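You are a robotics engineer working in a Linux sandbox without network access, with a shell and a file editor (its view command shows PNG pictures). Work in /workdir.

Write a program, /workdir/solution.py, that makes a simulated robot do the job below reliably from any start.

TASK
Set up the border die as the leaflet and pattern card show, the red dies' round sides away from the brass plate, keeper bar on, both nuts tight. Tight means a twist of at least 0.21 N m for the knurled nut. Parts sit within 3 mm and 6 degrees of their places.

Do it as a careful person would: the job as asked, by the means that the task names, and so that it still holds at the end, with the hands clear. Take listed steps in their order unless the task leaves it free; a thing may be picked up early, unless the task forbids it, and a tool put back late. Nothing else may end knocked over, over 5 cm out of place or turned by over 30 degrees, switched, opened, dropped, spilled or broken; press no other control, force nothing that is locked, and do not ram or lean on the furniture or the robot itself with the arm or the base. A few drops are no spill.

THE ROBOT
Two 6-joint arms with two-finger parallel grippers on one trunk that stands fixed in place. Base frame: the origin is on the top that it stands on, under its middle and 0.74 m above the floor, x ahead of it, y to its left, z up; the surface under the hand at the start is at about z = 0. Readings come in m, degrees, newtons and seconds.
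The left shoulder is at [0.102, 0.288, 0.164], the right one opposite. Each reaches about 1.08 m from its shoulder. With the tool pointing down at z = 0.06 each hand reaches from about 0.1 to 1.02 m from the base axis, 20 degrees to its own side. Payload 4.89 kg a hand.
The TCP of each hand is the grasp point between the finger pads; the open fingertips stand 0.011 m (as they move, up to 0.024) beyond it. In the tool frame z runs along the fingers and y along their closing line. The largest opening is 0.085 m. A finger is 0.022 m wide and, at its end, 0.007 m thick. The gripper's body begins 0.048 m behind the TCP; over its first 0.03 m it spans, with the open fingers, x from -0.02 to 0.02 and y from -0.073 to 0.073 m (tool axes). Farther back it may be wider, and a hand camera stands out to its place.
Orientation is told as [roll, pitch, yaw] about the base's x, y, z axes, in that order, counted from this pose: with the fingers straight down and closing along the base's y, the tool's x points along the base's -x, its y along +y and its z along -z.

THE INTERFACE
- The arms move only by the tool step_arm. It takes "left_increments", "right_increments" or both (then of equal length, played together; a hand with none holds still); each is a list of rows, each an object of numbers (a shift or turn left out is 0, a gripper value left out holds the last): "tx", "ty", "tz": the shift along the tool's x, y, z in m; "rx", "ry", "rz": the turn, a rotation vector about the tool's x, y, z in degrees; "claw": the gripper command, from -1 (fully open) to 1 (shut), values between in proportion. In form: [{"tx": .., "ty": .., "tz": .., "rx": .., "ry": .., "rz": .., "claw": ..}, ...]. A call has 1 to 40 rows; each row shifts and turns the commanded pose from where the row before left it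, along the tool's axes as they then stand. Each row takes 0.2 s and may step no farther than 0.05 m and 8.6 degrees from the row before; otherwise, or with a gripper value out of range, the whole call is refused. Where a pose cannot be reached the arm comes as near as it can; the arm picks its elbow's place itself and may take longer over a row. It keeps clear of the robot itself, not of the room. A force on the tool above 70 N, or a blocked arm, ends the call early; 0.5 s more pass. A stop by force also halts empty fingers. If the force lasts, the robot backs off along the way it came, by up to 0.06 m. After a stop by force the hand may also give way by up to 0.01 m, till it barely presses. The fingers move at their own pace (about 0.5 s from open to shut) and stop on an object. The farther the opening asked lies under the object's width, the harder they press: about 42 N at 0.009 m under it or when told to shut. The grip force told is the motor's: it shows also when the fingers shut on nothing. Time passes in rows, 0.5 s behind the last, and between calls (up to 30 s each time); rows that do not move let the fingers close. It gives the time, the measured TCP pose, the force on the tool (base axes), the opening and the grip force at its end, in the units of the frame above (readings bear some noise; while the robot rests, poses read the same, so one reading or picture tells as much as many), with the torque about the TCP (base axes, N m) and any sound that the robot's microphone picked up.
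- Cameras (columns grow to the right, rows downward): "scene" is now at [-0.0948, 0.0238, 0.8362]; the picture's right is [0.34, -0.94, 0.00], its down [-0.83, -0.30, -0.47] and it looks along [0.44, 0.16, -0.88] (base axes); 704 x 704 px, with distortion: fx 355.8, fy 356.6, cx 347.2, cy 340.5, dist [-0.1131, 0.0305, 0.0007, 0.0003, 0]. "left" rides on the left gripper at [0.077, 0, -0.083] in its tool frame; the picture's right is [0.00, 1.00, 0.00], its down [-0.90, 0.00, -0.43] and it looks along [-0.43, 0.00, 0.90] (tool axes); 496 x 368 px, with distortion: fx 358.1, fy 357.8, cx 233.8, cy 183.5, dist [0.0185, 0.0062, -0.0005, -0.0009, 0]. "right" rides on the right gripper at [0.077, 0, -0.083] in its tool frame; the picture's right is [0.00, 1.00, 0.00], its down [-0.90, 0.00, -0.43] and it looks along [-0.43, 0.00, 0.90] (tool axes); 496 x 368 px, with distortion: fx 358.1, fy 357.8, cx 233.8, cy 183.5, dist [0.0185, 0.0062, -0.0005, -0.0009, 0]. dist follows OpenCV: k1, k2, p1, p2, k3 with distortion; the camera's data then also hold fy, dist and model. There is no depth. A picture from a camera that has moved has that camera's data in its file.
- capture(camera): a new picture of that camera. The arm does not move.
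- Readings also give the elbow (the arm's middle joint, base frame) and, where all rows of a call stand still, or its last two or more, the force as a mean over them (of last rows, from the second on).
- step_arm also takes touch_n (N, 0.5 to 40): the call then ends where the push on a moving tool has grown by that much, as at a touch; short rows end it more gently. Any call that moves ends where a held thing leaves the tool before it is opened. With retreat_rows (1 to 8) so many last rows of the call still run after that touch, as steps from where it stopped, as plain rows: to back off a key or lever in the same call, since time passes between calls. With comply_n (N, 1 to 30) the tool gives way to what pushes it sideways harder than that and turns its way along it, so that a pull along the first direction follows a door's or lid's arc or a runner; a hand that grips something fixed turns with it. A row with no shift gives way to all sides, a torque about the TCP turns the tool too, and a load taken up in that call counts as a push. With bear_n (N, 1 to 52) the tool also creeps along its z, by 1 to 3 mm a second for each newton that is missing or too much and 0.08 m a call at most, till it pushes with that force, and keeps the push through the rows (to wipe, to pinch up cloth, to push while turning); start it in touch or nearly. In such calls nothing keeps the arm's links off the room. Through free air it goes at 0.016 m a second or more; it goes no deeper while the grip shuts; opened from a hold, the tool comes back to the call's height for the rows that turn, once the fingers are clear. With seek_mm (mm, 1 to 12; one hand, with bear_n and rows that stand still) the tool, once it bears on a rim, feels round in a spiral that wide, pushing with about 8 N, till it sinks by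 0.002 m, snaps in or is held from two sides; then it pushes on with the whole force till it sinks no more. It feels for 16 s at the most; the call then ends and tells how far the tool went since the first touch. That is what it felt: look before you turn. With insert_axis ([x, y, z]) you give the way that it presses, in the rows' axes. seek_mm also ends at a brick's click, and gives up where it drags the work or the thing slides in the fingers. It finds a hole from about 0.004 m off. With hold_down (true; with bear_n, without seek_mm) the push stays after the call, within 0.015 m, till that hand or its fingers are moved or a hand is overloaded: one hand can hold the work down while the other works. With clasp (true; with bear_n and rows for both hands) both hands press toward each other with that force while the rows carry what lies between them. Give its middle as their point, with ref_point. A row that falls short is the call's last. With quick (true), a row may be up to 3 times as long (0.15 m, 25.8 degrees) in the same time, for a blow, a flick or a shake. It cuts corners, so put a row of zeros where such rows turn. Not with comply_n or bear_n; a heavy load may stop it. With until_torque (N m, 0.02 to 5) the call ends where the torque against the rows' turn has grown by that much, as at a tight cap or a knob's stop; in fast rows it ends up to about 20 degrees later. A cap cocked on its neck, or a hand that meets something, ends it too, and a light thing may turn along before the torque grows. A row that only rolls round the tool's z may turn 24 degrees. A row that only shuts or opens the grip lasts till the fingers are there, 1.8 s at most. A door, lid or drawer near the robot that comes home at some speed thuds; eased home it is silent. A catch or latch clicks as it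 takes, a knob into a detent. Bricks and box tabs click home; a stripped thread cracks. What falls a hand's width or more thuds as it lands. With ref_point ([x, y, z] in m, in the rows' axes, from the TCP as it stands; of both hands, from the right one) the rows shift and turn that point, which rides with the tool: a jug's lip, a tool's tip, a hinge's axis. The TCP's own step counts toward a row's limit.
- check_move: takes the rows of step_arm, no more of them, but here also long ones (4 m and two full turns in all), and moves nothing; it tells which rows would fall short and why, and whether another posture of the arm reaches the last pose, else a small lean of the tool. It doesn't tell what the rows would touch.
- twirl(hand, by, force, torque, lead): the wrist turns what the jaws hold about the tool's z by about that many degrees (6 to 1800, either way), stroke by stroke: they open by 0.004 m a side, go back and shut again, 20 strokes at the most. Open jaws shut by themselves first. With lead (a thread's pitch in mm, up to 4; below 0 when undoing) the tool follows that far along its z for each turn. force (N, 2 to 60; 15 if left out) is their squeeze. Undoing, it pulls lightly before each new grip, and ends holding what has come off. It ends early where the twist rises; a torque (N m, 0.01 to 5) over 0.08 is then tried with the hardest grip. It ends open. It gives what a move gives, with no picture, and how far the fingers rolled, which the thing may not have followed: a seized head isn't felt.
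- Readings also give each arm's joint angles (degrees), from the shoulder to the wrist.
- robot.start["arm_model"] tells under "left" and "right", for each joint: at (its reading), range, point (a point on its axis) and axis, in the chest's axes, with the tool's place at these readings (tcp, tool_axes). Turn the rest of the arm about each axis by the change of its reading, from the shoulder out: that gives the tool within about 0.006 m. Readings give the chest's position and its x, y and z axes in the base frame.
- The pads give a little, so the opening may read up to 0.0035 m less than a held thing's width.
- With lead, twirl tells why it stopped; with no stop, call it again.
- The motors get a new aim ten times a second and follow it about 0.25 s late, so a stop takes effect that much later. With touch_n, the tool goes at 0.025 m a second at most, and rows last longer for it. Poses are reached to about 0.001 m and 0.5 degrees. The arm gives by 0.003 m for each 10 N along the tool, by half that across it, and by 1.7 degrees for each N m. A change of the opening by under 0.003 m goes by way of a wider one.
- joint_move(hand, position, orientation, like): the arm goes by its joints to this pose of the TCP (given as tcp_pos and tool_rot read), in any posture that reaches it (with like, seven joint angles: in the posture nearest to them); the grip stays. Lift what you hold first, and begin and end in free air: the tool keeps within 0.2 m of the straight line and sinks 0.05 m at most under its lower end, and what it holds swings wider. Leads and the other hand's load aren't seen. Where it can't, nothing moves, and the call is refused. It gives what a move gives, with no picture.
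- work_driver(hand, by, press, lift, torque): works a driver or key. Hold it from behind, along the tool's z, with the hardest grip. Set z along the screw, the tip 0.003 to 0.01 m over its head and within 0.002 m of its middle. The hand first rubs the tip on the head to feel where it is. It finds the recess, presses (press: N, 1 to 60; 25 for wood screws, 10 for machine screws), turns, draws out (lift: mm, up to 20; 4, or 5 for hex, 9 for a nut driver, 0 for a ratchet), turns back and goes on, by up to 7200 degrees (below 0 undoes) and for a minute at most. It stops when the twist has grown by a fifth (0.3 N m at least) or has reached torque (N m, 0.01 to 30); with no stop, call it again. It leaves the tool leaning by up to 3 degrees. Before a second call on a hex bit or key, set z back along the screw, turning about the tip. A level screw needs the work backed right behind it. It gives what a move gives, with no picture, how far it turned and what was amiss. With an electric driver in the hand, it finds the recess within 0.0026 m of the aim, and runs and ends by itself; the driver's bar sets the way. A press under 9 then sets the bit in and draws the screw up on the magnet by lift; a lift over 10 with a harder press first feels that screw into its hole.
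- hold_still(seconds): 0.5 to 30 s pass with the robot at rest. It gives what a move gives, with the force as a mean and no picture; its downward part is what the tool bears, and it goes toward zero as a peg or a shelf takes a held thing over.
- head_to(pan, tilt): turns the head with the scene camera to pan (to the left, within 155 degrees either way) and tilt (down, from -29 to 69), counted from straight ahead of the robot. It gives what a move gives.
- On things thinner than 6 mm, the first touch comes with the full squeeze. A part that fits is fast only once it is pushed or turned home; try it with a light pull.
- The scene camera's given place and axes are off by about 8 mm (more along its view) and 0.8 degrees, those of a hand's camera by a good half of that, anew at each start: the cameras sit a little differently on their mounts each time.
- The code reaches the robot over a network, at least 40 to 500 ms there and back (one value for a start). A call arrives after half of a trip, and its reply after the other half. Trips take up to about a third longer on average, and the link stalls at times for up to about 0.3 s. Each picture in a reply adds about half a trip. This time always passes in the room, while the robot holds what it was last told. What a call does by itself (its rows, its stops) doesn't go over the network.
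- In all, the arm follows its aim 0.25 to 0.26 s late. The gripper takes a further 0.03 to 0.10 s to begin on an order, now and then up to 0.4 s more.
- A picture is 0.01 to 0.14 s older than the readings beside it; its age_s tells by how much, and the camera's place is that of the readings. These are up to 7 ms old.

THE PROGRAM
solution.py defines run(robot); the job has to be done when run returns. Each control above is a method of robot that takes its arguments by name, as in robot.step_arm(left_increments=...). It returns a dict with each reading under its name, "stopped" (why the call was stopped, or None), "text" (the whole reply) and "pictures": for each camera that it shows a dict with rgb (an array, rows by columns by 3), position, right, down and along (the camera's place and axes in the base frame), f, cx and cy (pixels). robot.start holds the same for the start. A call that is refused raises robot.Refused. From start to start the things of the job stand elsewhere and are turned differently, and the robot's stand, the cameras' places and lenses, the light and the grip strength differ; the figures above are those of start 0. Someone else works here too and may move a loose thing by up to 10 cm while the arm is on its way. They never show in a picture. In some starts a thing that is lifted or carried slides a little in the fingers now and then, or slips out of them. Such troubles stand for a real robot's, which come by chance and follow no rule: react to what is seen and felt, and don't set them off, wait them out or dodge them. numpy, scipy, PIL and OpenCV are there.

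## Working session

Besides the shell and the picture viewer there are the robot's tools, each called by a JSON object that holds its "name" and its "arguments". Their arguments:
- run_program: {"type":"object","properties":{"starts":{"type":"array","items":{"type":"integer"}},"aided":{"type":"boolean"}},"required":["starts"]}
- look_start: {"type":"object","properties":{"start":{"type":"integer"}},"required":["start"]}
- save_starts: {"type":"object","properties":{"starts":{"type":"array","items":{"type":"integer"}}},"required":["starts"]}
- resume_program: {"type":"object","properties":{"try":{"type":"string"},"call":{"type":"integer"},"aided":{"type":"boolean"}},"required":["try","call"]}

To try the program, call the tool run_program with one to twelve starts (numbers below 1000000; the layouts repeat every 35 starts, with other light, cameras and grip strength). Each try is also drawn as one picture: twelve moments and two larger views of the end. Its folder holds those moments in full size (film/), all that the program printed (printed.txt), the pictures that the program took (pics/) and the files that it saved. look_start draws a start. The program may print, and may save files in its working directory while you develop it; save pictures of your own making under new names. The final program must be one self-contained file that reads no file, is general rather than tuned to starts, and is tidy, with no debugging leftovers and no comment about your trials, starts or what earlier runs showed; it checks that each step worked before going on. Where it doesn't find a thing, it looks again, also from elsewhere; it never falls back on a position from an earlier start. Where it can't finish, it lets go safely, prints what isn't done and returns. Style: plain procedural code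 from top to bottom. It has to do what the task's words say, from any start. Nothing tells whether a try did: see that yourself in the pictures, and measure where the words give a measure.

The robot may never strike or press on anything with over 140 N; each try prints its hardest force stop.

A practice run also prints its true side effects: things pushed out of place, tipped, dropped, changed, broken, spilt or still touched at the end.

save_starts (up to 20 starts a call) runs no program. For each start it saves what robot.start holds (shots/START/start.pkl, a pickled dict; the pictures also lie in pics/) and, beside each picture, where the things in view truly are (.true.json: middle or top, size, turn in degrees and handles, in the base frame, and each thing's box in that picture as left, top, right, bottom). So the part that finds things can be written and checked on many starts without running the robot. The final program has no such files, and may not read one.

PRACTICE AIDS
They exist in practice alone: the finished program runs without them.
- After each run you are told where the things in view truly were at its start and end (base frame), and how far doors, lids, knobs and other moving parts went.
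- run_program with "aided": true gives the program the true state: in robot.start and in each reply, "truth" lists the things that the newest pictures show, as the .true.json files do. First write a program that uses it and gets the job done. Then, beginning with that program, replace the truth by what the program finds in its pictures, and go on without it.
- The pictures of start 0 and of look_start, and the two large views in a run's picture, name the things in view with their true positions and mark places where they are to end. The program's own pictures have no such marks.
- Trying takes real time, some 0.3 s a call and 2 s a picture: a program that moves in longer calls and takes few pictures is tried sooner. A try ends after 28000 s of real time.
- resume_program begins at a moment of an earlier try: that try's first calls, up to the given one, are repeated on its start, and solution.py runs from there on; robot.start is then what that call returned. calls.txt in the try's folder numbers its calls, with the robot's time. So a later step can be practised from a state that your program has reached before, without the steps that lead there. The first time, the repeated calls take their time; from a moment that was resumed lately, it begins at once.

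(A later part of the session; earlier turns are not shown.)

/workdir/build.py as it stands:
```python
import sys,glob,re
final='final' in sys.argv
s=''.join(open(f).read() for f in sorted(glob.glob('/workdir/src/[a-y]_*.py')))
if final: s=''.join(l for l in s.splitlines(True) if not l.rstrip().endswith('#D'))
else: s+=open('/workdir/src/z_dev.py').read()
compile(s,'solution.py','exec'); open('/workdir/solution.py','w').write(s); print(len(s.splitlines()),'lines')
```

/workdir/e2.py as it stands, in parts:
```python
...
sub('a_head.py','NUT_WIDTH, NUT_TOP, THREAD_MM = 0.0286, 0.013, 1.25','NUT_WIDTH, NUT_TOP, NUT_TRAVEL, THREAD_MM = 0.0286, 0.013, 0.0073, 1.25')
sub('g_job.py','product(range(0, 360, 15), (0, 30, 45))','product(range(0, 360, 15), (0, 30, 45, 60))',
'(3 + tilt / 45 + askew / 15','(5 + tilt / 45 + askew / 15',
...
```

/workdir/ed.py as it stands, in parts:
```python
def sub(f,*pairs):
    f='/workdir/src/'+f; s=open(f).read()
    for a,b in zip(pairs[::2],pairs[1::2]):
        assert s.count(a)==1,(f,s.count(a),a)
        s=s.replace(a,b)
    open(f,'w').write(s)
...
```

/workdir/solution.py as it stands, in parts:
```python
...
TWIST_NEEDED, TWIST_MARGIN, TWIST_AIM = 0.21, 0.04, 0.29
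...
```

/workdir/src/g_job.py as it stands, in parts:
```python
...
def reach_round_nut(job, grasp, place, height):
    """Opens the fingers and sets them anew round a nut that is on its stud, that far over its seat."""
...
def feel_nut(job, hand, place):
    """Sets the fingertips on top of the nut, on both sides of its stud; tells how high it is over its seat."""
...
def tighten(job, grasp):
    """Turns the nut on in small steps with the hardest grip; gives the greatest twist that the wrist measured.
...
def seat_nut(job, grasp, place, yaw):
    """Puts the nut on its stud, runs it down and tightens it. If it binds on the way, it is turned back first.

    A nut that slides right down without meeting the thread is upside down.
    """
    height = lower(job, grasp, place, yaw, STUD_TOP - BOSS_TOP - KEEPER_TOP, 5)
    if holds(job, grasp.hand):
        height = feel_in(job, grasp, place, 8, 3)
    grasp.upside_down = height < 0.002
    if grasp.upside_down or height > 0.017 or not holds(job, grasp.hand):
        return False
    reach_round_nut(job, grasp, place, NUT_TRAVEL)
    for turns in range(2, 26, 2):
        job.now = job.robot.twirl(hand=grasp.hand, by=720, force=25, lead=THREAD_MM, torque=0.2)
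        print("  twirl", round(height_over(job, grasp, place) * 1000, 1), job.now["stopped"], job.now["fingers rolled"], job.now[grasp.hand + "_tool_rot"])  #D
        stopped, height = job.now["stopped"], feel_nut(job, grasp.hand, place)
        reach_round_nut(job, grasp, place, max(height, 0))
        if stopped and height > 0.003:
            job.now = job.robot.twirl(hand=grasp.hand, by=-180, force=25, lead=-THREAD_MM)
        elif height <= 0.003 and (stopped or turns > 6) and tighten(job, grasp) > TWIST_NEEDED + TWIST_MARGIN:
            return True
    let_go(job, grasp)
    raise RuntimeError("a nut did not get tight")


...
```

```bash
cd /workdir && python build.py final; for d in runs/050_*; do echo $d; grep -E "twirl|feel nut|tighten|Stopped|search|!!" $d/dev.txt | cut -c1-170; done
```

```text
1679 lines
runs/050_start128
  twirl 4.8 None 720.0 [-0.6, -0.6, -70.3]
  feel nut 5.4 [-0.5, 0.3, 0.7] 0.0171 [(0.056, -112.0)]
  twirl 2.8 None 720.0 [-0.3, -0.7, -70.1]
  feel nut 2.8 [-0.9, -0.3, 0.0] 0.017 [(0.053, -112.0)]
  twirl 1.4 None 720.0 [0.5, 0.2, -70.1]
  feel nut 0.4 [0.1, 1.1, 0.7] 0.0172 [(0.051, -112.0)]
  !! call 438 the twist at the wrist rose to the torque asked for
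  twirl 1.1 the twist at the wrist rose to the torque asked for 22.0 [0.1, -0.2, 81.4]
  feel nut 0.3 [0.1, -0.2, 0.2] 0.0171 [(0.051, -122.0)]
  tighten -0.005 0.393 steps 19 [-0.12  0.11  0.3   0.34  0.38  0.54] 29.0 0.0279 [(0.051, -128.0)]
  twirl 5.5 None 720.0 [0.4, 0.2, -103.4]
  feel nut 5.4 [-1.0, 0.6, 1.5] 0.017 [(0.056, 63.0)]
  twirl 1.9 None 720.0 [-0.4, -0.3, -103.2]
  feel nut 2.8 [0.9, -0.1, 0.3] 0.017 [(0.053, 55.0)]
  !! call 534 the twist at the wrist rose to the torque asked for
  twirl 0.1 the twist at the wrist rose to the torque asked for 686.0 [0.3, 0.5, -57.0]
  feel nut 0.3 [1.4, 0.5, 0.9] 0.0169 [(0.051, 55.0)]
  tighten 0.014 0.369 steps 4 [0.   0.   0.36 0.34 0.45 0.34] 28.4 0.0282 [(0.051, 49.0)]
runs/050_start133
search red
  twirl 5.6 None 720.0 [0.6, 0.3, -67.0]
  feel nut 5.3 [0.6, 0.7, 0.5] 0.0172 [(0.056, 135.0)]
  twirl 3.3 None 720.0 [-0.2, 0.1, -67.6]
  feel nut 2.8 [-0.2, 0.9, 0.6] 0.0172 [(0.053, 135.0)]
  twirl 0.9 None 720.0 [0.4, 0.3, -67.4]
  feel nut 0.4 [0.6, -0.2, 0.1] 0.0172 [(0.051, 135.0)]
  !! call 436 the twist at the wrist rose to the torque asked for
  twirl 0.2 the twist at the wrist rose to the torque asked for 1.0 [-0.1, 0.0, 103.7]
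  feel nut 0.4 [0.2, 0.0, 0.5] 0.0172 [(0.051, 125.0)]
  tighten 0.003 0.312 steps 8 [-0.07 -0.07  0.24  0.3   0.33  0.39] 24.6 0.0277 [(0.051, 121.0)]
  twirl 4.8 None 720.0 [-0.8, 0.0, -95.5]
  feel nut 5.3 [0.1, -0.2, 0.7] 0.0176 [(0.056, 107.0)]
  twirl 4.1 None 720.0 [-0.4, -0.8, -95.2]
  feel nut 2.7 [0.0, 0.1, 0.0] 0.0174 [(0.053, 107.0)]
  twirl 0.4 None 720.0 [-0.5, 0.3, -94.9]
  feel nut 0.4 [0.6, -0.6, -0.1] 0.0172 [(0.051, 107.0)]
  !! call 552 the twist at the wrist rose to the torque asked for
  twirl 1.2 the twist at the wrist rose to the torque asked for 11.0 [0.1, 0.2, 66.2]
  feel nut 0.2 [-0.1, 0.0, 0.7] 0.0173 [(0.051, 88.0)]
  tighten 0.01 0.295 steps 13 [-0.07  0.1   0.21  0.3   0.25  0.42] 25.1 0.0279 [(0.051, 83.0)]
runs/050_start56
search blue
search red
  twirl 5.0 None 720.0 [0.3, -0.2, -83.2]
  feel nut 5.3 [0.3, -0.9, -0.1] 0.0172 [(0.056, 74.0)]
  twirl 4.1 None 720.0 [-0.1, -0.5, -82.3]
  feel nut 3.1 [0.2, 0.5, 0.5] 0.0172 [(0.053, 75.0)]
  !! call 559 the twist at the wrist rose to the torque asked for
  twirl -0.0 the twist at the wrist rose to the torque asked for 687.0 [-0.1, 0.6, -36.1]
  feel nut 0.5 [-0.5, 1.3, 1.3] 0.0172 [(0.051, 76.0)]
  tighten -0.01 0.298 steps 4 [0.   0.   0.19 0.32 0.28 0.4 ] 30.7 0.0281 [(0.051, 69.0)]
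  twirl 5.7 None 720.0 [0.2, 0.4, -134.1]
  feel nut 5.3 [0.5, -0.6, 1.1] 0.0173 [(0.056, -67.0)]
  twirl 2.4 None 720.0 [0.2, -0.7, -134.5]
  feel nut 3.1 [0.8, 0.3, 0.6] 0.0174 [(0.053, -67.0)]
  twirl 0.1 None 720.0 [-0.3, 0.5, -135.3]
  feel nut 0.2 [-0.4, 0.6, -0.7] 0.0173 [(0.051, -68.0)]
  !! call 646 the twist at the wrist rose to the torque asked for
  twirl 0.2 the twist at the wrist rose to the torque asked for 11.0 [0.0, 0.2, 25.7]
  feel nut 0.3 [0.4, -0.2, 1.2] 0.017 [(0.051, -88.0)]
  tighten 0.005 0.315 steps 15 [0.24 0.26 0.36 0.24 0.28 0.38] 30.8 0.028 [(0.051, -96.0)]
runs/050_start82
search yellow
  twirl 3.9 None 720.0 [-0.2, 0.0, -66.9]
  feel nut 5.2 [0.4, 0.5, 0.2] 0.0173 [(0.056, 1.0)]
  twirl 2.5 None 720.0 [0.2, -0.4, -66.9]
  feel nut 3.0 [-0.6, 0.1, 0.6] 0.0174 [(0.053, 1.0)]
  twirl 1.3 None 720.0 [0.0, 0.3, -67.0]
  feel nut 0.2 [0.1, -0.2, -0.1] 0.0173 [(0.051, 1.0)]
  !! call 462 the twist at the wrist rose to the torque asked for
  twirl 0.3 the twist at the wrist rose to the torque asked for 2.0 [0.0, 0.0, 105.9]
  feel nut 0.4 [-0.5, 0.7, 0.6] 0.0172 [(0.051, -7.0)]
  tighten -0.001 0.304 steps 7 [-0.08 -0.08  0.18  0.32  0.38  0.33] 20.9 0.0284 [(0.051, -9.0)]
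  twirl 5.0 None 720.0 [-0.3, -0.5, -173.4]
  feel nut 5.3 [0.5, 0.3, 1.0] 0.0175 [(0.056, -16.0)]
  twirl 3.2 None 720.0 [-0.5, 0.2, -172.9]
  feel nut 2.8 [0.2, 0.5, 0.2] 0.0174 [(0.053, -15.0)]
  twirl 2.5 None 720.0 [0.3, -0.5, -172.5]
  feel nut 0.3 [0.0, -0.5, 0.7] 0.0172 [(0.051, -15.0)]
  !! call 555 the twist at the wrist rose to the torque asked for
  twirl 1.2 the twist at the wrist rose to the torque asked for 2.0 [0.0, 0.2, 1.4]
  feel nut 0.1 [-0.1, -0.5, 0.6] 0.0172 [(0.051, -23.0)]
  tighten 0.006 0.306 steps 7 [-0.13 -0.09  0.22  0.36  0.31  0.32] 20.5 0.0283 [(0.051, -23.0)]
```

```bash
cd /workdir && python - <<'EOF'
from ed import *
sub('g_job.py',
'''    for turns in range(2, 26, 2):
''','''    down = False
    for _ in range(12):
''',
'''        stopped, height = job.now["stopped"], feel_nut(job, grasp.hand, place)
        reach_round_nut(job, grasp, place, max(height, 0))
        if stopped and height > 0.003:
''','''        stuck = down or job.now["stopped"]
        height = feel_nut(job, grasp.hand, place)
        down = height < 0.002
        reach_round_nut(job, grasp, place, max(height, 0))
        if stuck and not down:
''',
'''        elif height <= 0.003 and (stopped or turns > 6) and tighten(job, grasp) > TWIST_NEEDED + TWIST_MARGIN:
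''','''        elif stuck and tighten(job, grasp) > TWIST_NEEDED + TWIST_MARGIN:
''')
EOF
python build.py final && awk 'length>120' solution.py | wc -l; grep -c "#D\|dev_" solution.py; python -m pyflakes solution.py 2>&1 | head; cp solution.py final_051.py; rm -rf src_051; cp -r src src_051; grep -n "def seat_nut" -A30 solution.py
```

```text
1682 lines
0
0
python3.13: No module named pyflakes
1564:def seat_nut(job, grasp, place, yaw):
1565-    """Puts the nut on its stud, runs it down and tightens it. If it binds on the way, it is turned back first.
1566-
1567-    A nut that slides right down without meeting the thread is upside down.
1568-    """
1569-    height = lower(job, grasp, place, yaw, STUD_TOP - BOSS_TOP - KEEPER_TOP, 5)
1570-    if holds(job, grasp.hand):
1571-        height = feel_in(job, grasp, place, 8, 3)
1572-    grasp.upside_down = height < 0.002
1573-    if grasp.upside_down or height > 0.017 or not holds(job, grasp.hand):
1574-        return False
1575-    reach_round_nut(job, grasp, place, NUT_TRAVEL)
1576-    down = False
1577-    for _ in range(12):
1578-        job.now = job.robot.twirl(hand=grasp.hand, by=720, force=25, lead=THREAD_MM, torque=0.2)
1579-        stuck = down or job.now["stopped"]
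1580-        height = feel_nut(job, grasp.hand, place)
1581-        down = height < 0.002
1582-        reach_round_nut(job, grasp, place, max(height, 0))
1583-        if stuck and not down:
1584-            job.now = job.robot.twirl(hand=grasp.hand, by=-180, force=25, lead=-THREAD_MM)
1585-        elif stuck and tighten(job, grasp) > TWIST_NEEDED + TWIST_MARGIN:
1586-            return True
1587-    let_go(job, grasp)
1588-    raise RuntimeError("a nut did not get tight")
1589-
1590-
1591-def shows_seated(job, grasp, place):
1592-    """Looks whether the part is on its seat; takes a red die out again if it faces the wrong way."""
1593-    kind, pose = grasp.thing.kind, pose_of(job, grasp.hand)
1594-    let_go(job, grasp)
```

{"name": "run_program", "arguments": {"starts": [134,135,136,137,138,139,140,141,142,143,144,145]}}

```text
start 134: the program ran to its end; ended at 1143 s after 547 calls; force stops 0; side effects: none; picture: runs/051_start134/film.png
truly, at the start (base frame, m): red scale die middle [0.418, 0.147, 0.025], turned -80.0 degrees; yellow dot die middle [0.355, -0.363, 0.025], turned -21.0 degrees; blue ring die middle [0.224, 0.326, 0.025], turned -31.0 degrees; green star die middle [0.403, 0.234, 0.025], turned 93.0 degrees; blue ring die middle [0.161, -0.202, 0.025], turned -91.0 degrees; yellow dot die middle [0.158, -0.051, 0.025], turned -89.0 degrees; red scale die middle [0.392, -0.302, 0.025], turned -37.0 degrees; keeper bar middle [0.248, -0.075, 0.005], turned -86.0 degrees; knurled nut middle [0.246, 0.13, 0.007], turned -32.0 degrees; knurled nut middle [0.232, -0.37, 0.007], turned -144.0 degrees; die leaflet middle [0.611, -0.016, 0.133], turned -74.0 degrees; pattern card middle [0.613, -0.5, 0.05], turned -69.0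 degrees
truly, at the end (base frame, m): red scale die middle [0.325, -0.154, 0.035], turned -90.0 degrees; yellow dot die middle [0.325, -0.181, 0.035], turned 0.0 degrees; red scale die middle [0.325, -0.208, 0.035], turned -90.0 degrees; blue ring die middle [0.325, -0.127, 0.035], turned 0.0 degrees; green star die middle [0.325, -0.1, 0.035], turned -180.0 degrees; blue ring die middle [0.325, -0.073, 0.035], turned 0.0 degrees; red scale die middle [0.325, 0.008, 0.035], turned -90.0 degrees; yellow dot die middle [0.325, -0.019, 0.035], turned -90.0 degrees; red scale die middle [0.325, -0.046, 0.035], turned -90.0 degrees; keeper bar middle [0.325, -0.099, 0.039], turned -90.0 degrees; knurled nut middle [0.325, 0.052, 0.051], turned -51.0 degrees; knurled nut middle [0.325, -0.252, 0.051], turned -128.0 degrees

start 135: the program ran to its end; ended at 1247 s after 654 calls; force stops 0; side effects: none; picture: runs/051_start135/film.png
truly, at the start (base frame, m): red scale die middle [0.293, -0.018, 0.025], turned 36.0 degrees; yellow dot die middle [0.441, -0.309, 0.025], turned -78.0 degrees; blue ring die middle [0.102, 0.107, 0.025], turned -36.0 degrees; green star die middle [0.263, 0.079, 0.025], turned 108.0 degrees; blue ring die middle [0.144, -0.165, 0.025], turned 30.0 degrees; red scale die middle [0.464, -0.27, 0.025], turned 82.0 degrees; yellow dot die middle [0.354, 0.195, 0.025], turned 83.0 degrees; red scale die middle [0.34, -0.455, 0.025], turned -27.0 degrees; keeper bar middle [0.225, -0.216, 0.005], turned -95.0 degrees; knurled nut middle [0.066, -0.184, 0.007], turned 31.0 degrees; knurled nut middle [0.4, -0.398, 0.007], turned 51.0 degrees; die leaflet middle [0.628, -0.183, 0.133], turned -80.0 degrees;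 pattern card middle [0.587, -0.596, 0.05], turned -100.0 degrees
truly, at the end (base frame, m): red scale die middle [0.325, -0.254, 0.035], turned -90.0 degrees; yellow dot die middle [0.325, -0.119, 0.035], turned -90.0 degrees; red scale die middle [0.325, -0.308, 0.035], turned -90.0 degrees; blue ring die middle [0.325, -0.227, 0.035], turned -90.0 degrees; green star die middle [0.325, -0.2, 0.035], turned 90.0 degrees; blue ring die middle [0.325, -0.173, 0.035], turned 0.0 degrees; red scale die middle [0.325, -0.146, 0.035], turned -90.0 degrees; yellow dot die middle [0.325, -0.281, 0.035], turned 0.0 degrees; red scale die middle [0.325, -0.092, 0.035], turned -90.0 degrees; keeper bar middle [0.324, -0.2, 0.039], turned -90.0 degrees; knurled nut middle [0.325, -0.352, 0.051], turned 50.0 degrees; knurled nut middle [0.325, -0.048, 0.051], turned 37.0 degrees
A part (nut) was missed or has slipped; looking where it lies.

start 136: the program ran to its end; ended at 1141 s after 541 calls; force stops 0; side effects: none; picture: runs/051_start136/film.png
truly, at the start (base frame, m): red scale die middle [0.236, 0.115, 0.025], turned 21.0 degrees; yellow dot die middle [0.184, 0.033, 0.025], turned -54.0 degrees; red scale die middle [0.496, -0.03, 0.025], turned 65.0 degrees; blue ring die middle [0.417, 0.123, 0.025], turned 13.0 degrees; green star die middle [0.248, 0.36, 0.025], turned -22.0 degrees; blue ring die middle [0.413, -0.041, 0.025], turned 92.0 degrees; red scale die middle [0.391, -0.149, 0.025], turned 15.0 degrees; yellow dot die middle [0.233, 0.193, 0.025], turned -139.0 degrees; red scale die middle [0.315, -0.389, 0.025], turned -113.0 degrees; keeper bar middle [0.237, -0.089, 0.005], turned -90.0 degrees; knurled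 nut middle [0.158, 0.212, 0.007], turned -68.0 degrees; knurled nut middle [0.166, -0.194, 0.007], turned 71.0 degrees; pattern card middle [0.578, -0.444, 0.05], turned -85.0 degrees; die leaflet middle [0.642, 0.025, 0.133], turned -87.0 degrees; white line die middle [0.32, -0.32, 0.025], turned -96.0 degrees; white line die middle [0.255, 0.32, 0.025], turned 7.0 degrees
truly, at the end (base frame, m): red scale die middle [0.325, 0.054, 0.035], turned -90.0 degrees; yellow dot die middle [0.325, 0.081, 0.035], turned 0.0 degrees; red scale die middle [0.325, 0.108, 0.035], turned -90.0 degrees; blue ring die middle [0.325, -0.027, 0.035], turned 0.0 degrees; green star die middle [0.325, 0.0, 0.035], turned 0.0 degrees; blue ring die middle [0.325, 0.027, 0.035], turned 90.0 degrees; red scale die middle [0.325, -0.054, 0.035], turned -90.0 degrees; yellow dot die middle [0.325, -0.081, 0.035], turned -90.0 degrees; red scale die middle [0.325, -0.108, 0.035], turned -90.0 degrees; keeper bar middle [0.325, 0.0, 0.039], turned -90.0 degrees; knurled nut middle [0.325, -0.152, 0.051], turned -85.0 degrees; knurled nut middle [0.325, 0.152, 0.051], turned 71.0 degrees

start 137: the program ran to its end; ended at 1122 s after 622 calls; force stops 0; side effects: none; picture: runs/051_start137/film.png
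truly, at the start (base frame, m): red scale die middle [0.436, 0.321, 0.025], turned -48.0 degrees; yellow dot die middle [0.397, -0.082, 0.025], turned -60.0 degrees; red scale die middle [0.304, -0.28, 0.025], turned -32.0 degrees; blue ring die middle [0.396, 0.241, 0.025], turned -52.0 degrees; green star die middle [0.308, 0.336, 0.025], turned -56.0 degrees; blue ring die middle [0.214, -0.188, 0.025], turned 135.0 degrees; red scale die middle [0.456, 0.032, 0.025], turned 40.0 degrees; red scale die middle [0.164, -0.292, 0.025], turned -146.0 degrees; keeper bar middle [0.209, 0.102, 0.005], turned -79.0 degrees; knurled nut middle [0.08, 0.252, 0.007], turned -79.0 degrees; knurled nut middle [0.427, -0.188, 0.007], turned 155.0 degrees; die leaflet middle [0.611, 0.111, 0.133], turned -89.0 degrees; white line die middle [0.32, -0.22, 0.025], turned -96.0 degrees
truly, at the end (base frame, m): red scale die middle [0.325, 0.046, 0.035], turned -90.0 degrees; yellow dot die middle [0.325, 0.181, 0.035], turned 0.0 degrees; red scale die middle [0.325, 0.208, 0.035], turned -90.0 degrees; blue ring die middle [0.325, 0.127, 0.035], turned 0.0 degrees; green star die middle [0.325, 0.1, 0.035], turned 0.0 degrees; blue ring die middle [0.325, 0.073, 0.035], turned 180.0 degrees; red scale die middle [0.325, 0.154, 0.035], turned -90.0 degrees; yellow dot die middle [0.325, 0.019, 0.035], turned -180.0 degrees; red scale die middle [0.325, -0.008, 0.035], turned -90.0 degrees; keeper bar middle [0.325, 0.1, 0.039], turned -90.0 degrees; knurled nut middle [0.325, 0.252, 0.051], turned -38.0 degrees; knurled nut middle [0.325, -0.052, 0.051], turned 123.0 degrees

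start 138: the program ran to its end; ended at 1244 s after 694 calls; force stops 0; side effects: none; picture: runs/051_start138/film.png
truly, at the start (base frame, m): red scale die middle [0.427, 0.003, 0.025], turned 136.0 degrees; red scale die middle [0.09, -0.232, 0.025], turned -80.0 degrees; blue ring die middle [0.125, 0.087, 0.025], turned -172.0 degrees; green star die middle [0.381, 0.065, 0.025], turned -168.0 degrees; blue ring die middle [0.147, -0.226, 0.025], turned -43.0 degrees; yellow dot die middle [0.2, -0.015, 0.025], turned 178.0 degrees; red scale die middle [0.401, -0.331, 0.025], turned -47.0 degrees; keeper bar middle [0.22, -0.278, 0.005], turned -84.0 degrees; knurled nut middle [0.389, 0.203, 0.007], turned -52.0 degrees; die leaflet middle [0.629, -0.155, 0.133], turned -87.0 degrees; pattern card middle [0.527, -0.664, 0.05], turned -84.0 degrees; white line die middle [0.255, 0.12, 0.025], turned 7.0 degrees
truly, at the end (base frame, m): red scale die middle [0.325, -0.254, 0.035], turned -90.0 degrees; yellow dot die middle [0.325, -0.281, 0.035], turned -90.0 degrees; red scale die middle [0.325, -0.092, 0.035], turned -90.0 degrees; blue ring die middle [0.325, -0.227, 0.035], turned -180.0 degrees; green star die middle [0.325, -0.2, 0.035], turned -180.0 degrees; blue ring die middle [0.325, -0.173, 0.035], turned 0.0 degrees; red scale die middle [0.325, -0.308, 0.035], turned -91.0 degrees; yellow dot die middle [0.325, -0.119, 0.035], turned 180.0 degrees; red scale die middle [0.325, -0.146, 0.035], turned -90.0 degrees; keeper bar middle [0.324, -0.2, 0.039], turned -90.0 degrees; knurled nut middle [0.325, -0.352, 0.051], turned -53.0 degrees; knurled nut middle [0.325, -0.048, 0.051], turned 53.0 degrees

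start 139: the program ran to its end; ended at 949 s after 524 calls; force stops 0; side effects: none; picture: runs/051_start139/film.png
truly, at the start (base frame, m): red scale die middle [0.282, -0.058, 0.025], turned 137.0 degrees; yellow dot die middle [0.278, -0.372, 0.025], turned 16.0 degrees; red scale die middle [0.252, -0.197, 0.025], turned 37.0 degrees; blue ring die middle [0.287, 0.374, 0.025], turned -179.0 degrees; green star die middle [0.312, 0.23, 0.025], turned -153.0 degrees; blue ring die middle [0.382, 0.041, 0.025], turned -153.0 degrees; red scale die middle [0.359, -0.42, 0.025], turned -27.0 degrees; yellow dot die middle [0.254, 0.053, 0.025], turned -178.0 degrees; red scale die middle [0.103, -0.15, 0.025], turned -148.0 degrees; keeper bar middle [0.198, -0.078, 0.005], turned -91.0 degrees; knurled nut middle [0.127, 0.143, 0.007], turned -139.0 degrees; knurled nut middle [0.529, -0.287, 0.007], turned -103.0 degrees; die leaflet middle [0.61, 0.064, 0.133], turned -96.0 degrees; pattern card middle [0.504, -0.489, 0.05], turned -85.0 degrees; white line die middle [0.255, 0.27, 0.025], turned 7.0 degrees; white line die middle [0.32, -0.37, 0.025], turned -96.0 degrees
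truly, at the end (base frame, m): red scale die middle [0.325, 0.004, 0.035], turned -90.0 degrees; yellow dot die middle [0.325, -0.131, 0.035], turned 90.0 degrees; red scale die middle [0.325, -0.104, 0.035], turned -90.0 degrees; blue ring die middle [0.325, -0.077, 0.035], turned -90.0 degrees; green star die middle [0.325, -0.05, 0.035], turned -90.0 degrees; blue ring die middle [0.325, -0.023, 0.035], turned -90.0 degrees; red scale die middle [0.325, -0.158, 0.035], turned -90.0 degrees; yellow dot die middle [0.325, 0.031, 0.035], turned 180.0 degrees; red scale die middle [0.325, 0.058, 0.035], turned -90.0 degrees; keeper bar middle [0.325, -0.05, 0.039], turned -90.0 degrees; knurled nut middle [0.325, 0.102, 0.051], turned -141.0 degrees; knurled nut middle [0.325, -0.202, 0.051], turned -131.0 degrees

start 140: the program ran to its end; ended at 1007 s after 580 calls; force stops 0; side effects: none; picture: runs/051_start140/film.png
truly, at the start (base frame, m): red scale die middle [0.1, 0.058, 0.025], turned 103.0 degrees; yellow dot die middle [0.462, -0.008, 0.025], turned -42.0 degrees; red scale die middle [0.235, 0.213, 0.025], turned -81.0 degrees; blue ring die middle [0.341, 0.046, 0.025], turned 18.0 degrees; green star die middle [0.245, 0.392, 0.025], turned -126.0 degrees; blue ring die middle [0.41, 0.133, 0.025], turned 100.0 degrees; red scale die middle [0.204, -0.138, 0.025], turned -9.0 degrees; yellow dot die middle [0.322, 0.405, 0.025], turned -94.0 degrees; red scale die middle [0.23, -0.184, 0.025], turned -171.0 degrees; keeper bar middle [0.185, 0.259, 0.005], turned 91.0 degrees; knurled nut middle [0.335, 0.455, 0.007], turned 136.0 degrees; knurled nut middle [0.244, -0.247, 0.007], turned -17.0 degrees; die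 leaflet middle [0.584, 0.248, 0.133], turned -80.0 degrees; white line die middle [0.205, 0.47, 0.025], turned 7.0 degrees; pattern card middle [0.495, -0.268, 0.05], turned -97.0 degrees; white line die middle [0.27, -0.17, 0.025], turned -96.0 degrees
truly, at the end (base frame, m): red scale die middle [0.275, 0.096, 0.035], turned -90.0 degrees; yellow dot die middle [0.275, 0.231, 0.035], turned 0.0 degrees; red scale die middle [0.275, 0.204, 0.035], turned -90.0 degrees; blue ring die middle [0.275, 0.177, 0.035], turned 0.0 degrees; green star die middle [0.275, 0.15, 0.035], turned -180.0 degrees; blue ring die middle [0.275, 0.123, 0.035], turned 180.0 degrees; red scale die middle [0.275, 0.258, 0.035], turned -90.0 degrees; yellow dot die middle [0.275, 0.069, 0.035], turned -90.0 degrees; red scale die middle [0.275, 0.042, 0.035], turned -90.0 degrees; keeper bar middle [0.276, 0.151, 0.039], turned 90.0 degrees; knurled nut middle [0.275, 0.302, 0.051], turned 121.0 degrees; knurled nut middle [0.275, -0.002, 0.051], turned -48.0 degrees

start 141: the program ran to its end; ended at 1030 s after 559 calls; force stops 0; side effects: none; picture: runs/051_start141/film.png
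truly, at the start (base frame, m): red scale die middle [0.396, 0.064, 0.025], turned -57.0 degrees; yellow dot die middle [0.473, -0.252, 0.025], turned -148.0 degrees; red scale die middle [0.169, -0.047, 0.025], turned -114.0 degrees; blue ring die middle [0.206, 0.073, 0.025], turned -8.0 degrees; green star die middle [0.068, 0.07, 0.025], turned -56.0 degrees; blue ring die middle [0.347, -0.274, 0.025], turned -144.0 degrees; red scale die middle [0.15, -0.246, 0.025], turned 163.0 degrees; yellow dot die middle [0.11, 0.127, 0.025], turned 28.0 degrees; keeper bar middle [0.461, -0.05, 0.005], turned -84.0 degrees; knurled nut middle [0.409, 0.197, 0.007], turned 113.0 degrees; knurled nut middle [0.228, -0.172, 0.007], turned -139.0 degrees; die leaflet middle [0.634, 0.05, 0.133], turned -88.0 degrees; pattern card middle [0.48, -0.475, 0.05], turned -100.0 degrees; white line die middle [0.32, -0.32, 0.025], turned -96.0 degrees; white line die middle [0.255, 0.32, 0.025], turned 7.0 degrees
truly, at the end (base frame, m): red scale die middle [0.325, 0.054, 0.035], turned -90.0 degrees; yellow dot die middle [0.325, -0.081, 0.035], turned 180.0 degrees; red scale die middle [0.325, -0.054, 0.035], turned -90.0 degrees; blue ring die middle [0.325, 0.027, 0.035], turned 0.0 degrees; green star die middle [0.325, 0.0, 0.035], turned 179.0 degrees; blue ring die middle [0.325, -0.027, 0.035], turned -89.0 degrees; red scale die middle [0.325, 0.108, 0.035], turned -90.0 degrees; yellow dot die middle [0.325, 0.081, 0.035], turned 0.0 degrees; red scale die middle [0.325, -0.108, 0.035], turned -90.0 degrees; keeper bar middle [0.325, 0.0, 0.039], turned -90.0 degrees; knurled nut middle [0.325, -0.152, 0.051], turned 113.0 degrees; knurled nut middle [0.325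, 0.152, 0.051], turned -155.0 degrees

start 142: the program ran to its end; ended at 1481 s after 867 calls; force stops 0; side effects: none; picture: runs/051_start142/film.png
truly, at the start (base frame, m): red scale die middle [0.31, 0.296, 0.025], turned -74.0 degrees; yellow dot die middle [0.433, -0.141, 0.025], turned -23.0 degrees; red scale die middle [0.401, -0.05, 0.025], turned -20.0 degrees; blue ring die middle [0.381, 0.327, 0.025], turned 25.0 degrees; blue ring die middle [0.491, -0.304, 0.025], turned -123.0 degrees; red scale die middle [0.267, -0.149, 0.025], turned -176.0 degrees; red scale die middle [0.382, -0.387, 0.025], turned 136.0 degrees; keeper bar middle [0.197, 0.034, 0.005], turned -91.0 degrees; knurled nut middle [0.206, 0.277, 0.007], turned -154.0 degrees; knurled nut middle [0.192, -0.208, 0.007], turned -1.0 degrees; die leaflet middle [0.601, 0.143, 0.133], turned -96.0 degrees; white line die middle [0.255, 0.37, 0.025], turned 7.0 degrees
truly, at the end (base frame, m): red scale die middle [0.325, 0.158, 0.035], turned -90.0 degrees; yellow dot die middle [0.325, 0.131, 0.035], turned 0.0 degrees; red scale die middle [0.325, 0.104, 0.035], turned -90.0 degrees; blue ring die middle [0.325, 0.077, 0.035], turned 0.0 degrees; green star die middle [0.325, 0.05, 0.035], turned 0.0 degrees; blue ring die middle [0.325, 0.023, 0.035], turned -180.0 degrees; red scale die middle [0.325, -0.004, 0.035], turned -90.0 degrees; yellow dot die middle [0.325, -0.031, 0.035], turned -90.0 degrees; red scale die middle [0.325, -0.058, 0.035], turned -90.0 degrees; keeper bar middle [0.325, 0.051, 0.039], turned -90.0 degrees; knurled nut middle [0.325, -0.102, 0.051], turned 5.0 degrees; knurled nut middle [0.325, 0.202, 0.051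], turned 6.0 degrees
A part (blue) was missed or has slipped; looking where it lies.
A part (blue) was missed or has slipped; looking where it lies.
A part (keeper) was missed or has slipped; looking where it lies.
A part (nut) was missed or has slipped; looking where it lies.
A part (nut) was missed or has slipped; looking where it lies.

start 143: the program ran to its end; ended at 943 s after 534 calls; force stops 0; side effects: none; picture: runs/051_start143/film.png
truly, at the start (base frame, m): red scale die middle [0.111, 0.044, 0.025], turned -50.0 degrees; yellow dot die middle [0.319, -0.323, 0.025], turned -156.0 degrees; red scale die middle [0.395, -0.243, 0.025], turned 106.0 degrees; blue ring die middle [0.389, 0.282, 0.025], turned -40.0 degrees; green star die middle [0.263, 0.142, 0.025], turned -23.0 degrees; blue ring die middle [0.321, -0.416, 0.025], turned -42.0 degrees; red scale die middle [0.399, -0.076, 0.025], turned -50.0 degrees; yellow dot die middle [0.426, 0.063, 0.025], turned -170.0 degrees; red scale die middle [0.408, -0.298, 0.025], turned -48.0 degrees; keeper bar middle [0.225, -0.074, 0.005], turned -87.0 degrees; knurled nut middle [0.155, -0.044, 0.007], turned 152.0 degrees; die leaflet middle [0.612, -0.067, 0.133], turned -86.0 degrees; white line die middle [0.32, -0.37, 0.025], turned -96.0 degrees; pattern card middle [0.585, -0.484, 0.05], turned -101.0 degrees
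truly, at the end (base frame, m): red scale die middle [0.325, 0.058, 0.035], turned -90.0 degrees; yellow dot die middle [0.325, -0.131, 0.035], turned 180.0 degrees; red scale die middle [0.325, -0.104, 0.035], turned -90.0 degrees; blue ring die middle [0.325, -0.023, 0.035], turned -90.0 degrees; green star die middle [0.325, -0.05, 0.035], turned -90.0 degrees; blue ring die middle [0.325, -0.077, 0.035], turned -90.0 degrees; red scale die middle [0.325, 0.004, 0.035], turned -89.0 degrees; yellow dot die middle [0.325, 0.031, 0.035], turned 180.0 degrees; red scale die middle [0.325, -0.158, 0.035], turned -89.0 degrees; keeper bar middle [0.325, -0.05, 0.039], turned -90.0 degrees; knurled nut middle [0.325, -0.202, 0.051], turned -153.0 degrees; knurled nut middle [0.325, 0.102, 0.051], turned 144.0 degrees

start 144: the program ran to its end; ended at 1139 s after 608 calls; force stops 0; side effects: none; picture: runs/051_start144/film.png
truly, at the start (base frame, m): yellow dot die middle [0.284, -0.231, 0.025], turned 31.0 degrees; red scale die middle [0.44, -0.105, 0.025], turned -173.0 degrees; blue ring die middle [0.106, 0.207, 0.025], turned -50.0 degrees; green star die middle [0.239, 0.229, 0.025], turned -114.0 degrees; blue ring die middle [0.459, -0.284, 0.025], turned -89.0 degrees; red scale die middle [0.278, -0.107, 0.025], turned 71.0 degrees; yellow dot die middle [0.152, 0.162, 0.025], turned 60.0 degrees; red scale die middle [0.327, -0.424, 0.025], turned -1.0 degrees; keeper bar middle [0.224, -0.043, 0.005], turned -93.0 degrees; knurled nut middle [0.42, 0.286, 0.007], turned -90.0 degrees; knurled nut middle [0.436, -0.04, 0.007], turned 59.0 degrees; die leaflet middle [0.631, 0.033, 0.133], turned -88.0 degrees; pattern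 card middle [0.625, -0.417, 0.05], turned -72.0 degrees; white line die middle [0.255, 0.32, 0.025], turned 7.0 degrees; white line die middle [0.32, -0.32, 0.025], turned -96.0 degrees
truly, at the end (base frame, m): red scale die middle [0.325, 0.108, 0.035], turned -90.0 degrees; yellow dot die middle [0.325, 0.081, 0.035], turned 0.0 degrees; red scale die middle [0.325, -0.054, 0.035], turned -90.0 degrees; blue ring die middle [0.325, 0.027, 0.035], turned -90.0 degrees; green star die middle [0.325, 0.0, 0.035], turned -180.0 degrees; blue ring die middle [0.325, -0.027, 0.035], turned -180.0 degrees; red scale die middle [0.325, 0.054, 0.035], turned -90.0 degrees; yellow dot die middle [0.325, -0.081, 0.035], turned 90.0 degrees; red scale die middle [0.325, -0.108, 0.035], turned -90.0 degrees; keeper bar middle [0.325, 0.001, 0.039], turned -90.0 degrees; knurled nut middle [0.325, -0.152, 0.051], turned -108.0 degrees; knurled nut middle [0.325, 0.152, 0.051], turned 87.0 degrees
A part (blue) was missed or has slipped; looking where it lies.

start 145: the program ran to its end; ended at 1078 s after 625 calls; force stops 0; side effects: none; picture: runs/051_start145/film.png
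truly, at the start (base frame, m): red scale die middle [0.405, -0.082, 0.025], turned 70.0 degrees; red scale die middle [0.404, -0.171, 0.025], turned -152.0 degrees; blue ring die middle [0.219, 0.292, 0.025], turned 144.0 degrees; green star die middle [0.164, 0.327, 0.025], turned -71.0 degrees; blue ring die middle [0.265, -0.395, 0.025], turned 73.0 degrees; red scale die middle [0.247, -0.216, 0.025], turned 9.0 degrees; yellow dot die middle [0.44, 0.211, 0.025], turned 66.0 degrees; red scale die middle [0.331, -0.514, 0.025], turned 4.0 degrees; keeper bar middle [0.19, -0.228, 0.005], turned -86.0 degrees; knurled nut middle [0.246, -0.016, 0.007], turned 4.0 degrees; knurled nut middle [0.462, -0.449, 0.007], turned 41.0 degrees; die leaflet middle [0.599, 0.012, 0.133], turned -93.0 degrees; pattern card middle [0.611, -0.509, 0.05], turned -86.0 degrees; white line die middle [0.32, -0.42, 0.025], turned -96.0 degrees
truly, at the end (base frame, m): red scale die middle [0.325, -0.046, 0.035], turned -90.0 degrees; yellow dot die middle [0.325, -0.181, 0.035], turned -90.0 degrees; red scale die middle [0.325, -0.154, 0.035], turned -90.0 degrees; blue ring die middle [0.325, -0.127, 0.035], turned -180.0 degrees; green star die middle [0.325, -0.1, 0.035], turned -90.0 degrees; blue ring die middle [0.325, -0.073, 0.035], turned 90.0 degrees; red scale die middle [0.325, 0.008, 0.035], turned -90.0 degrees; yellow dot die middle [0.325, -0.019, 0.035], turned 0.0 degrees; red scale die middle [0.325, -0.208, 0.035], turned -90.0 degrees; keeper bar middle [0.326, -0.1, 0.039], turned -90.0 degrees; knurled nut middle [0.325, 0.052, 0.051], turned -12.0 degrees; knurled nut middle [0.325, -0.252, 0.051], turned 24.0 degrees
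A part (yellow) was missed or has slipped; looking where it lies.
```

View /workdir/runs/051_start142/film.png

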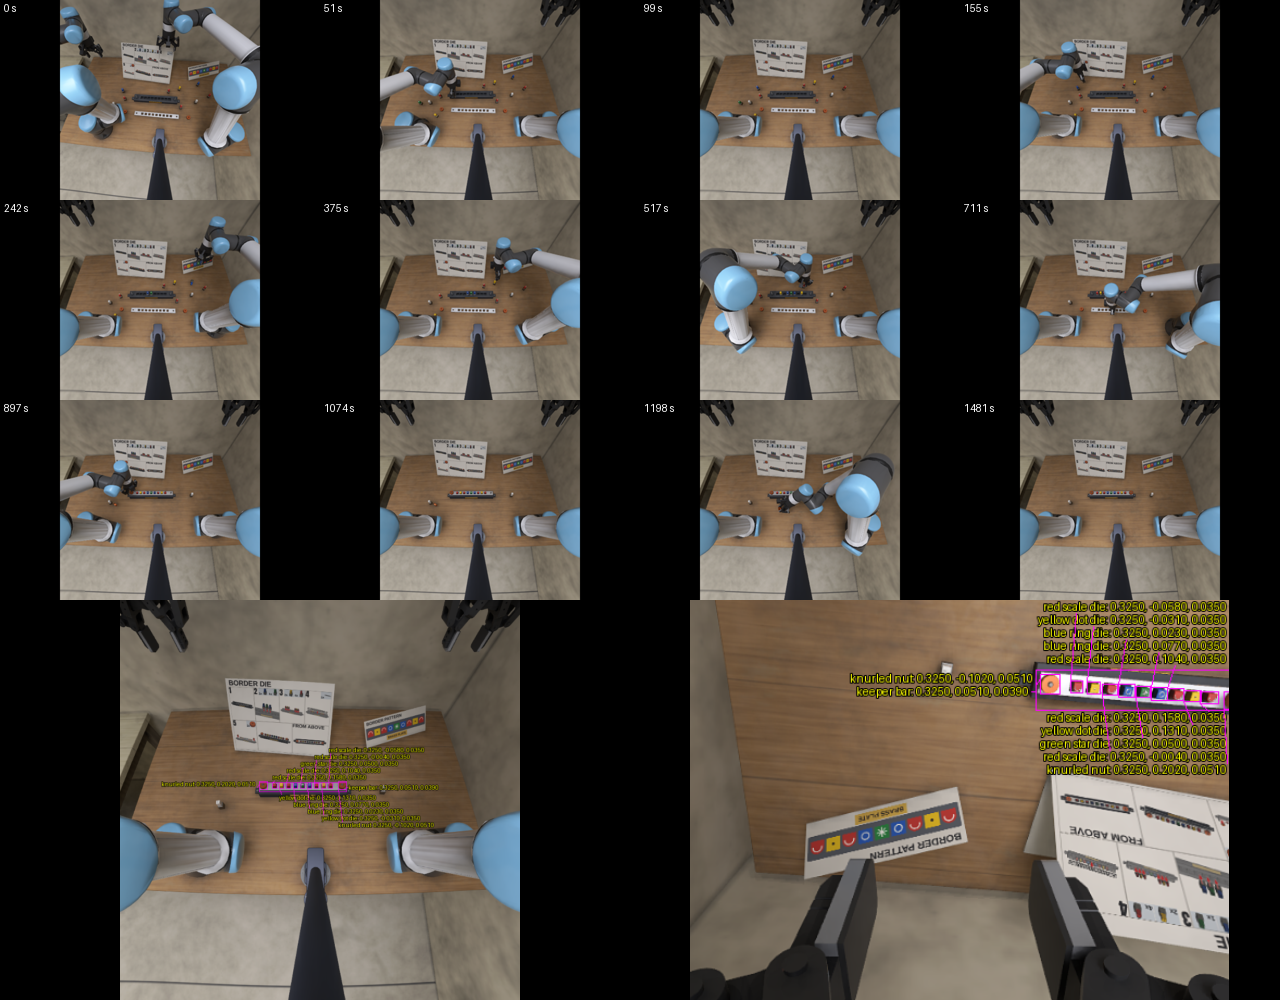

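```bash
cd /workdir && cmp solution.py runs/051_start145/solution.py && echo same && grep -n "open(\|pickle\|truth\|print(\|import " solution.py; grep -n -i "start [0-9]\|trial\|earlier run\|debug" solution.py; grep -c "missed or has slipped" runs/051_start*/printed.txt | grep -v ":0"
```

```text
same
8:import re
9:from itertools import product
10:from types import SimpleNamespace
12:import cv2
13:import numpy as np
14:from scipy.optimize import least_squares
15:from scipy.spatial.distance import cdist
16:from scipy.spatial.transform import Rotation
869:def in_the_open(job, pose):
882:        out, back = in_the_open(job, up), in_the_open(job, down)
1502:    print(f"A part ({grasp.thing.kind}) was missed or has slipped; looking where it lies.")
1676:        print(f"Stopped: {trouble}. Not done:", ", ".join(step[0] for step in steps if step[0] not in job.done))
runs/051_start135/printed.txt:1
runs/051_start142/printed.txt:5
runs/051_start144/printed.txt:1
runs/051_start145/printed.txt:1
```

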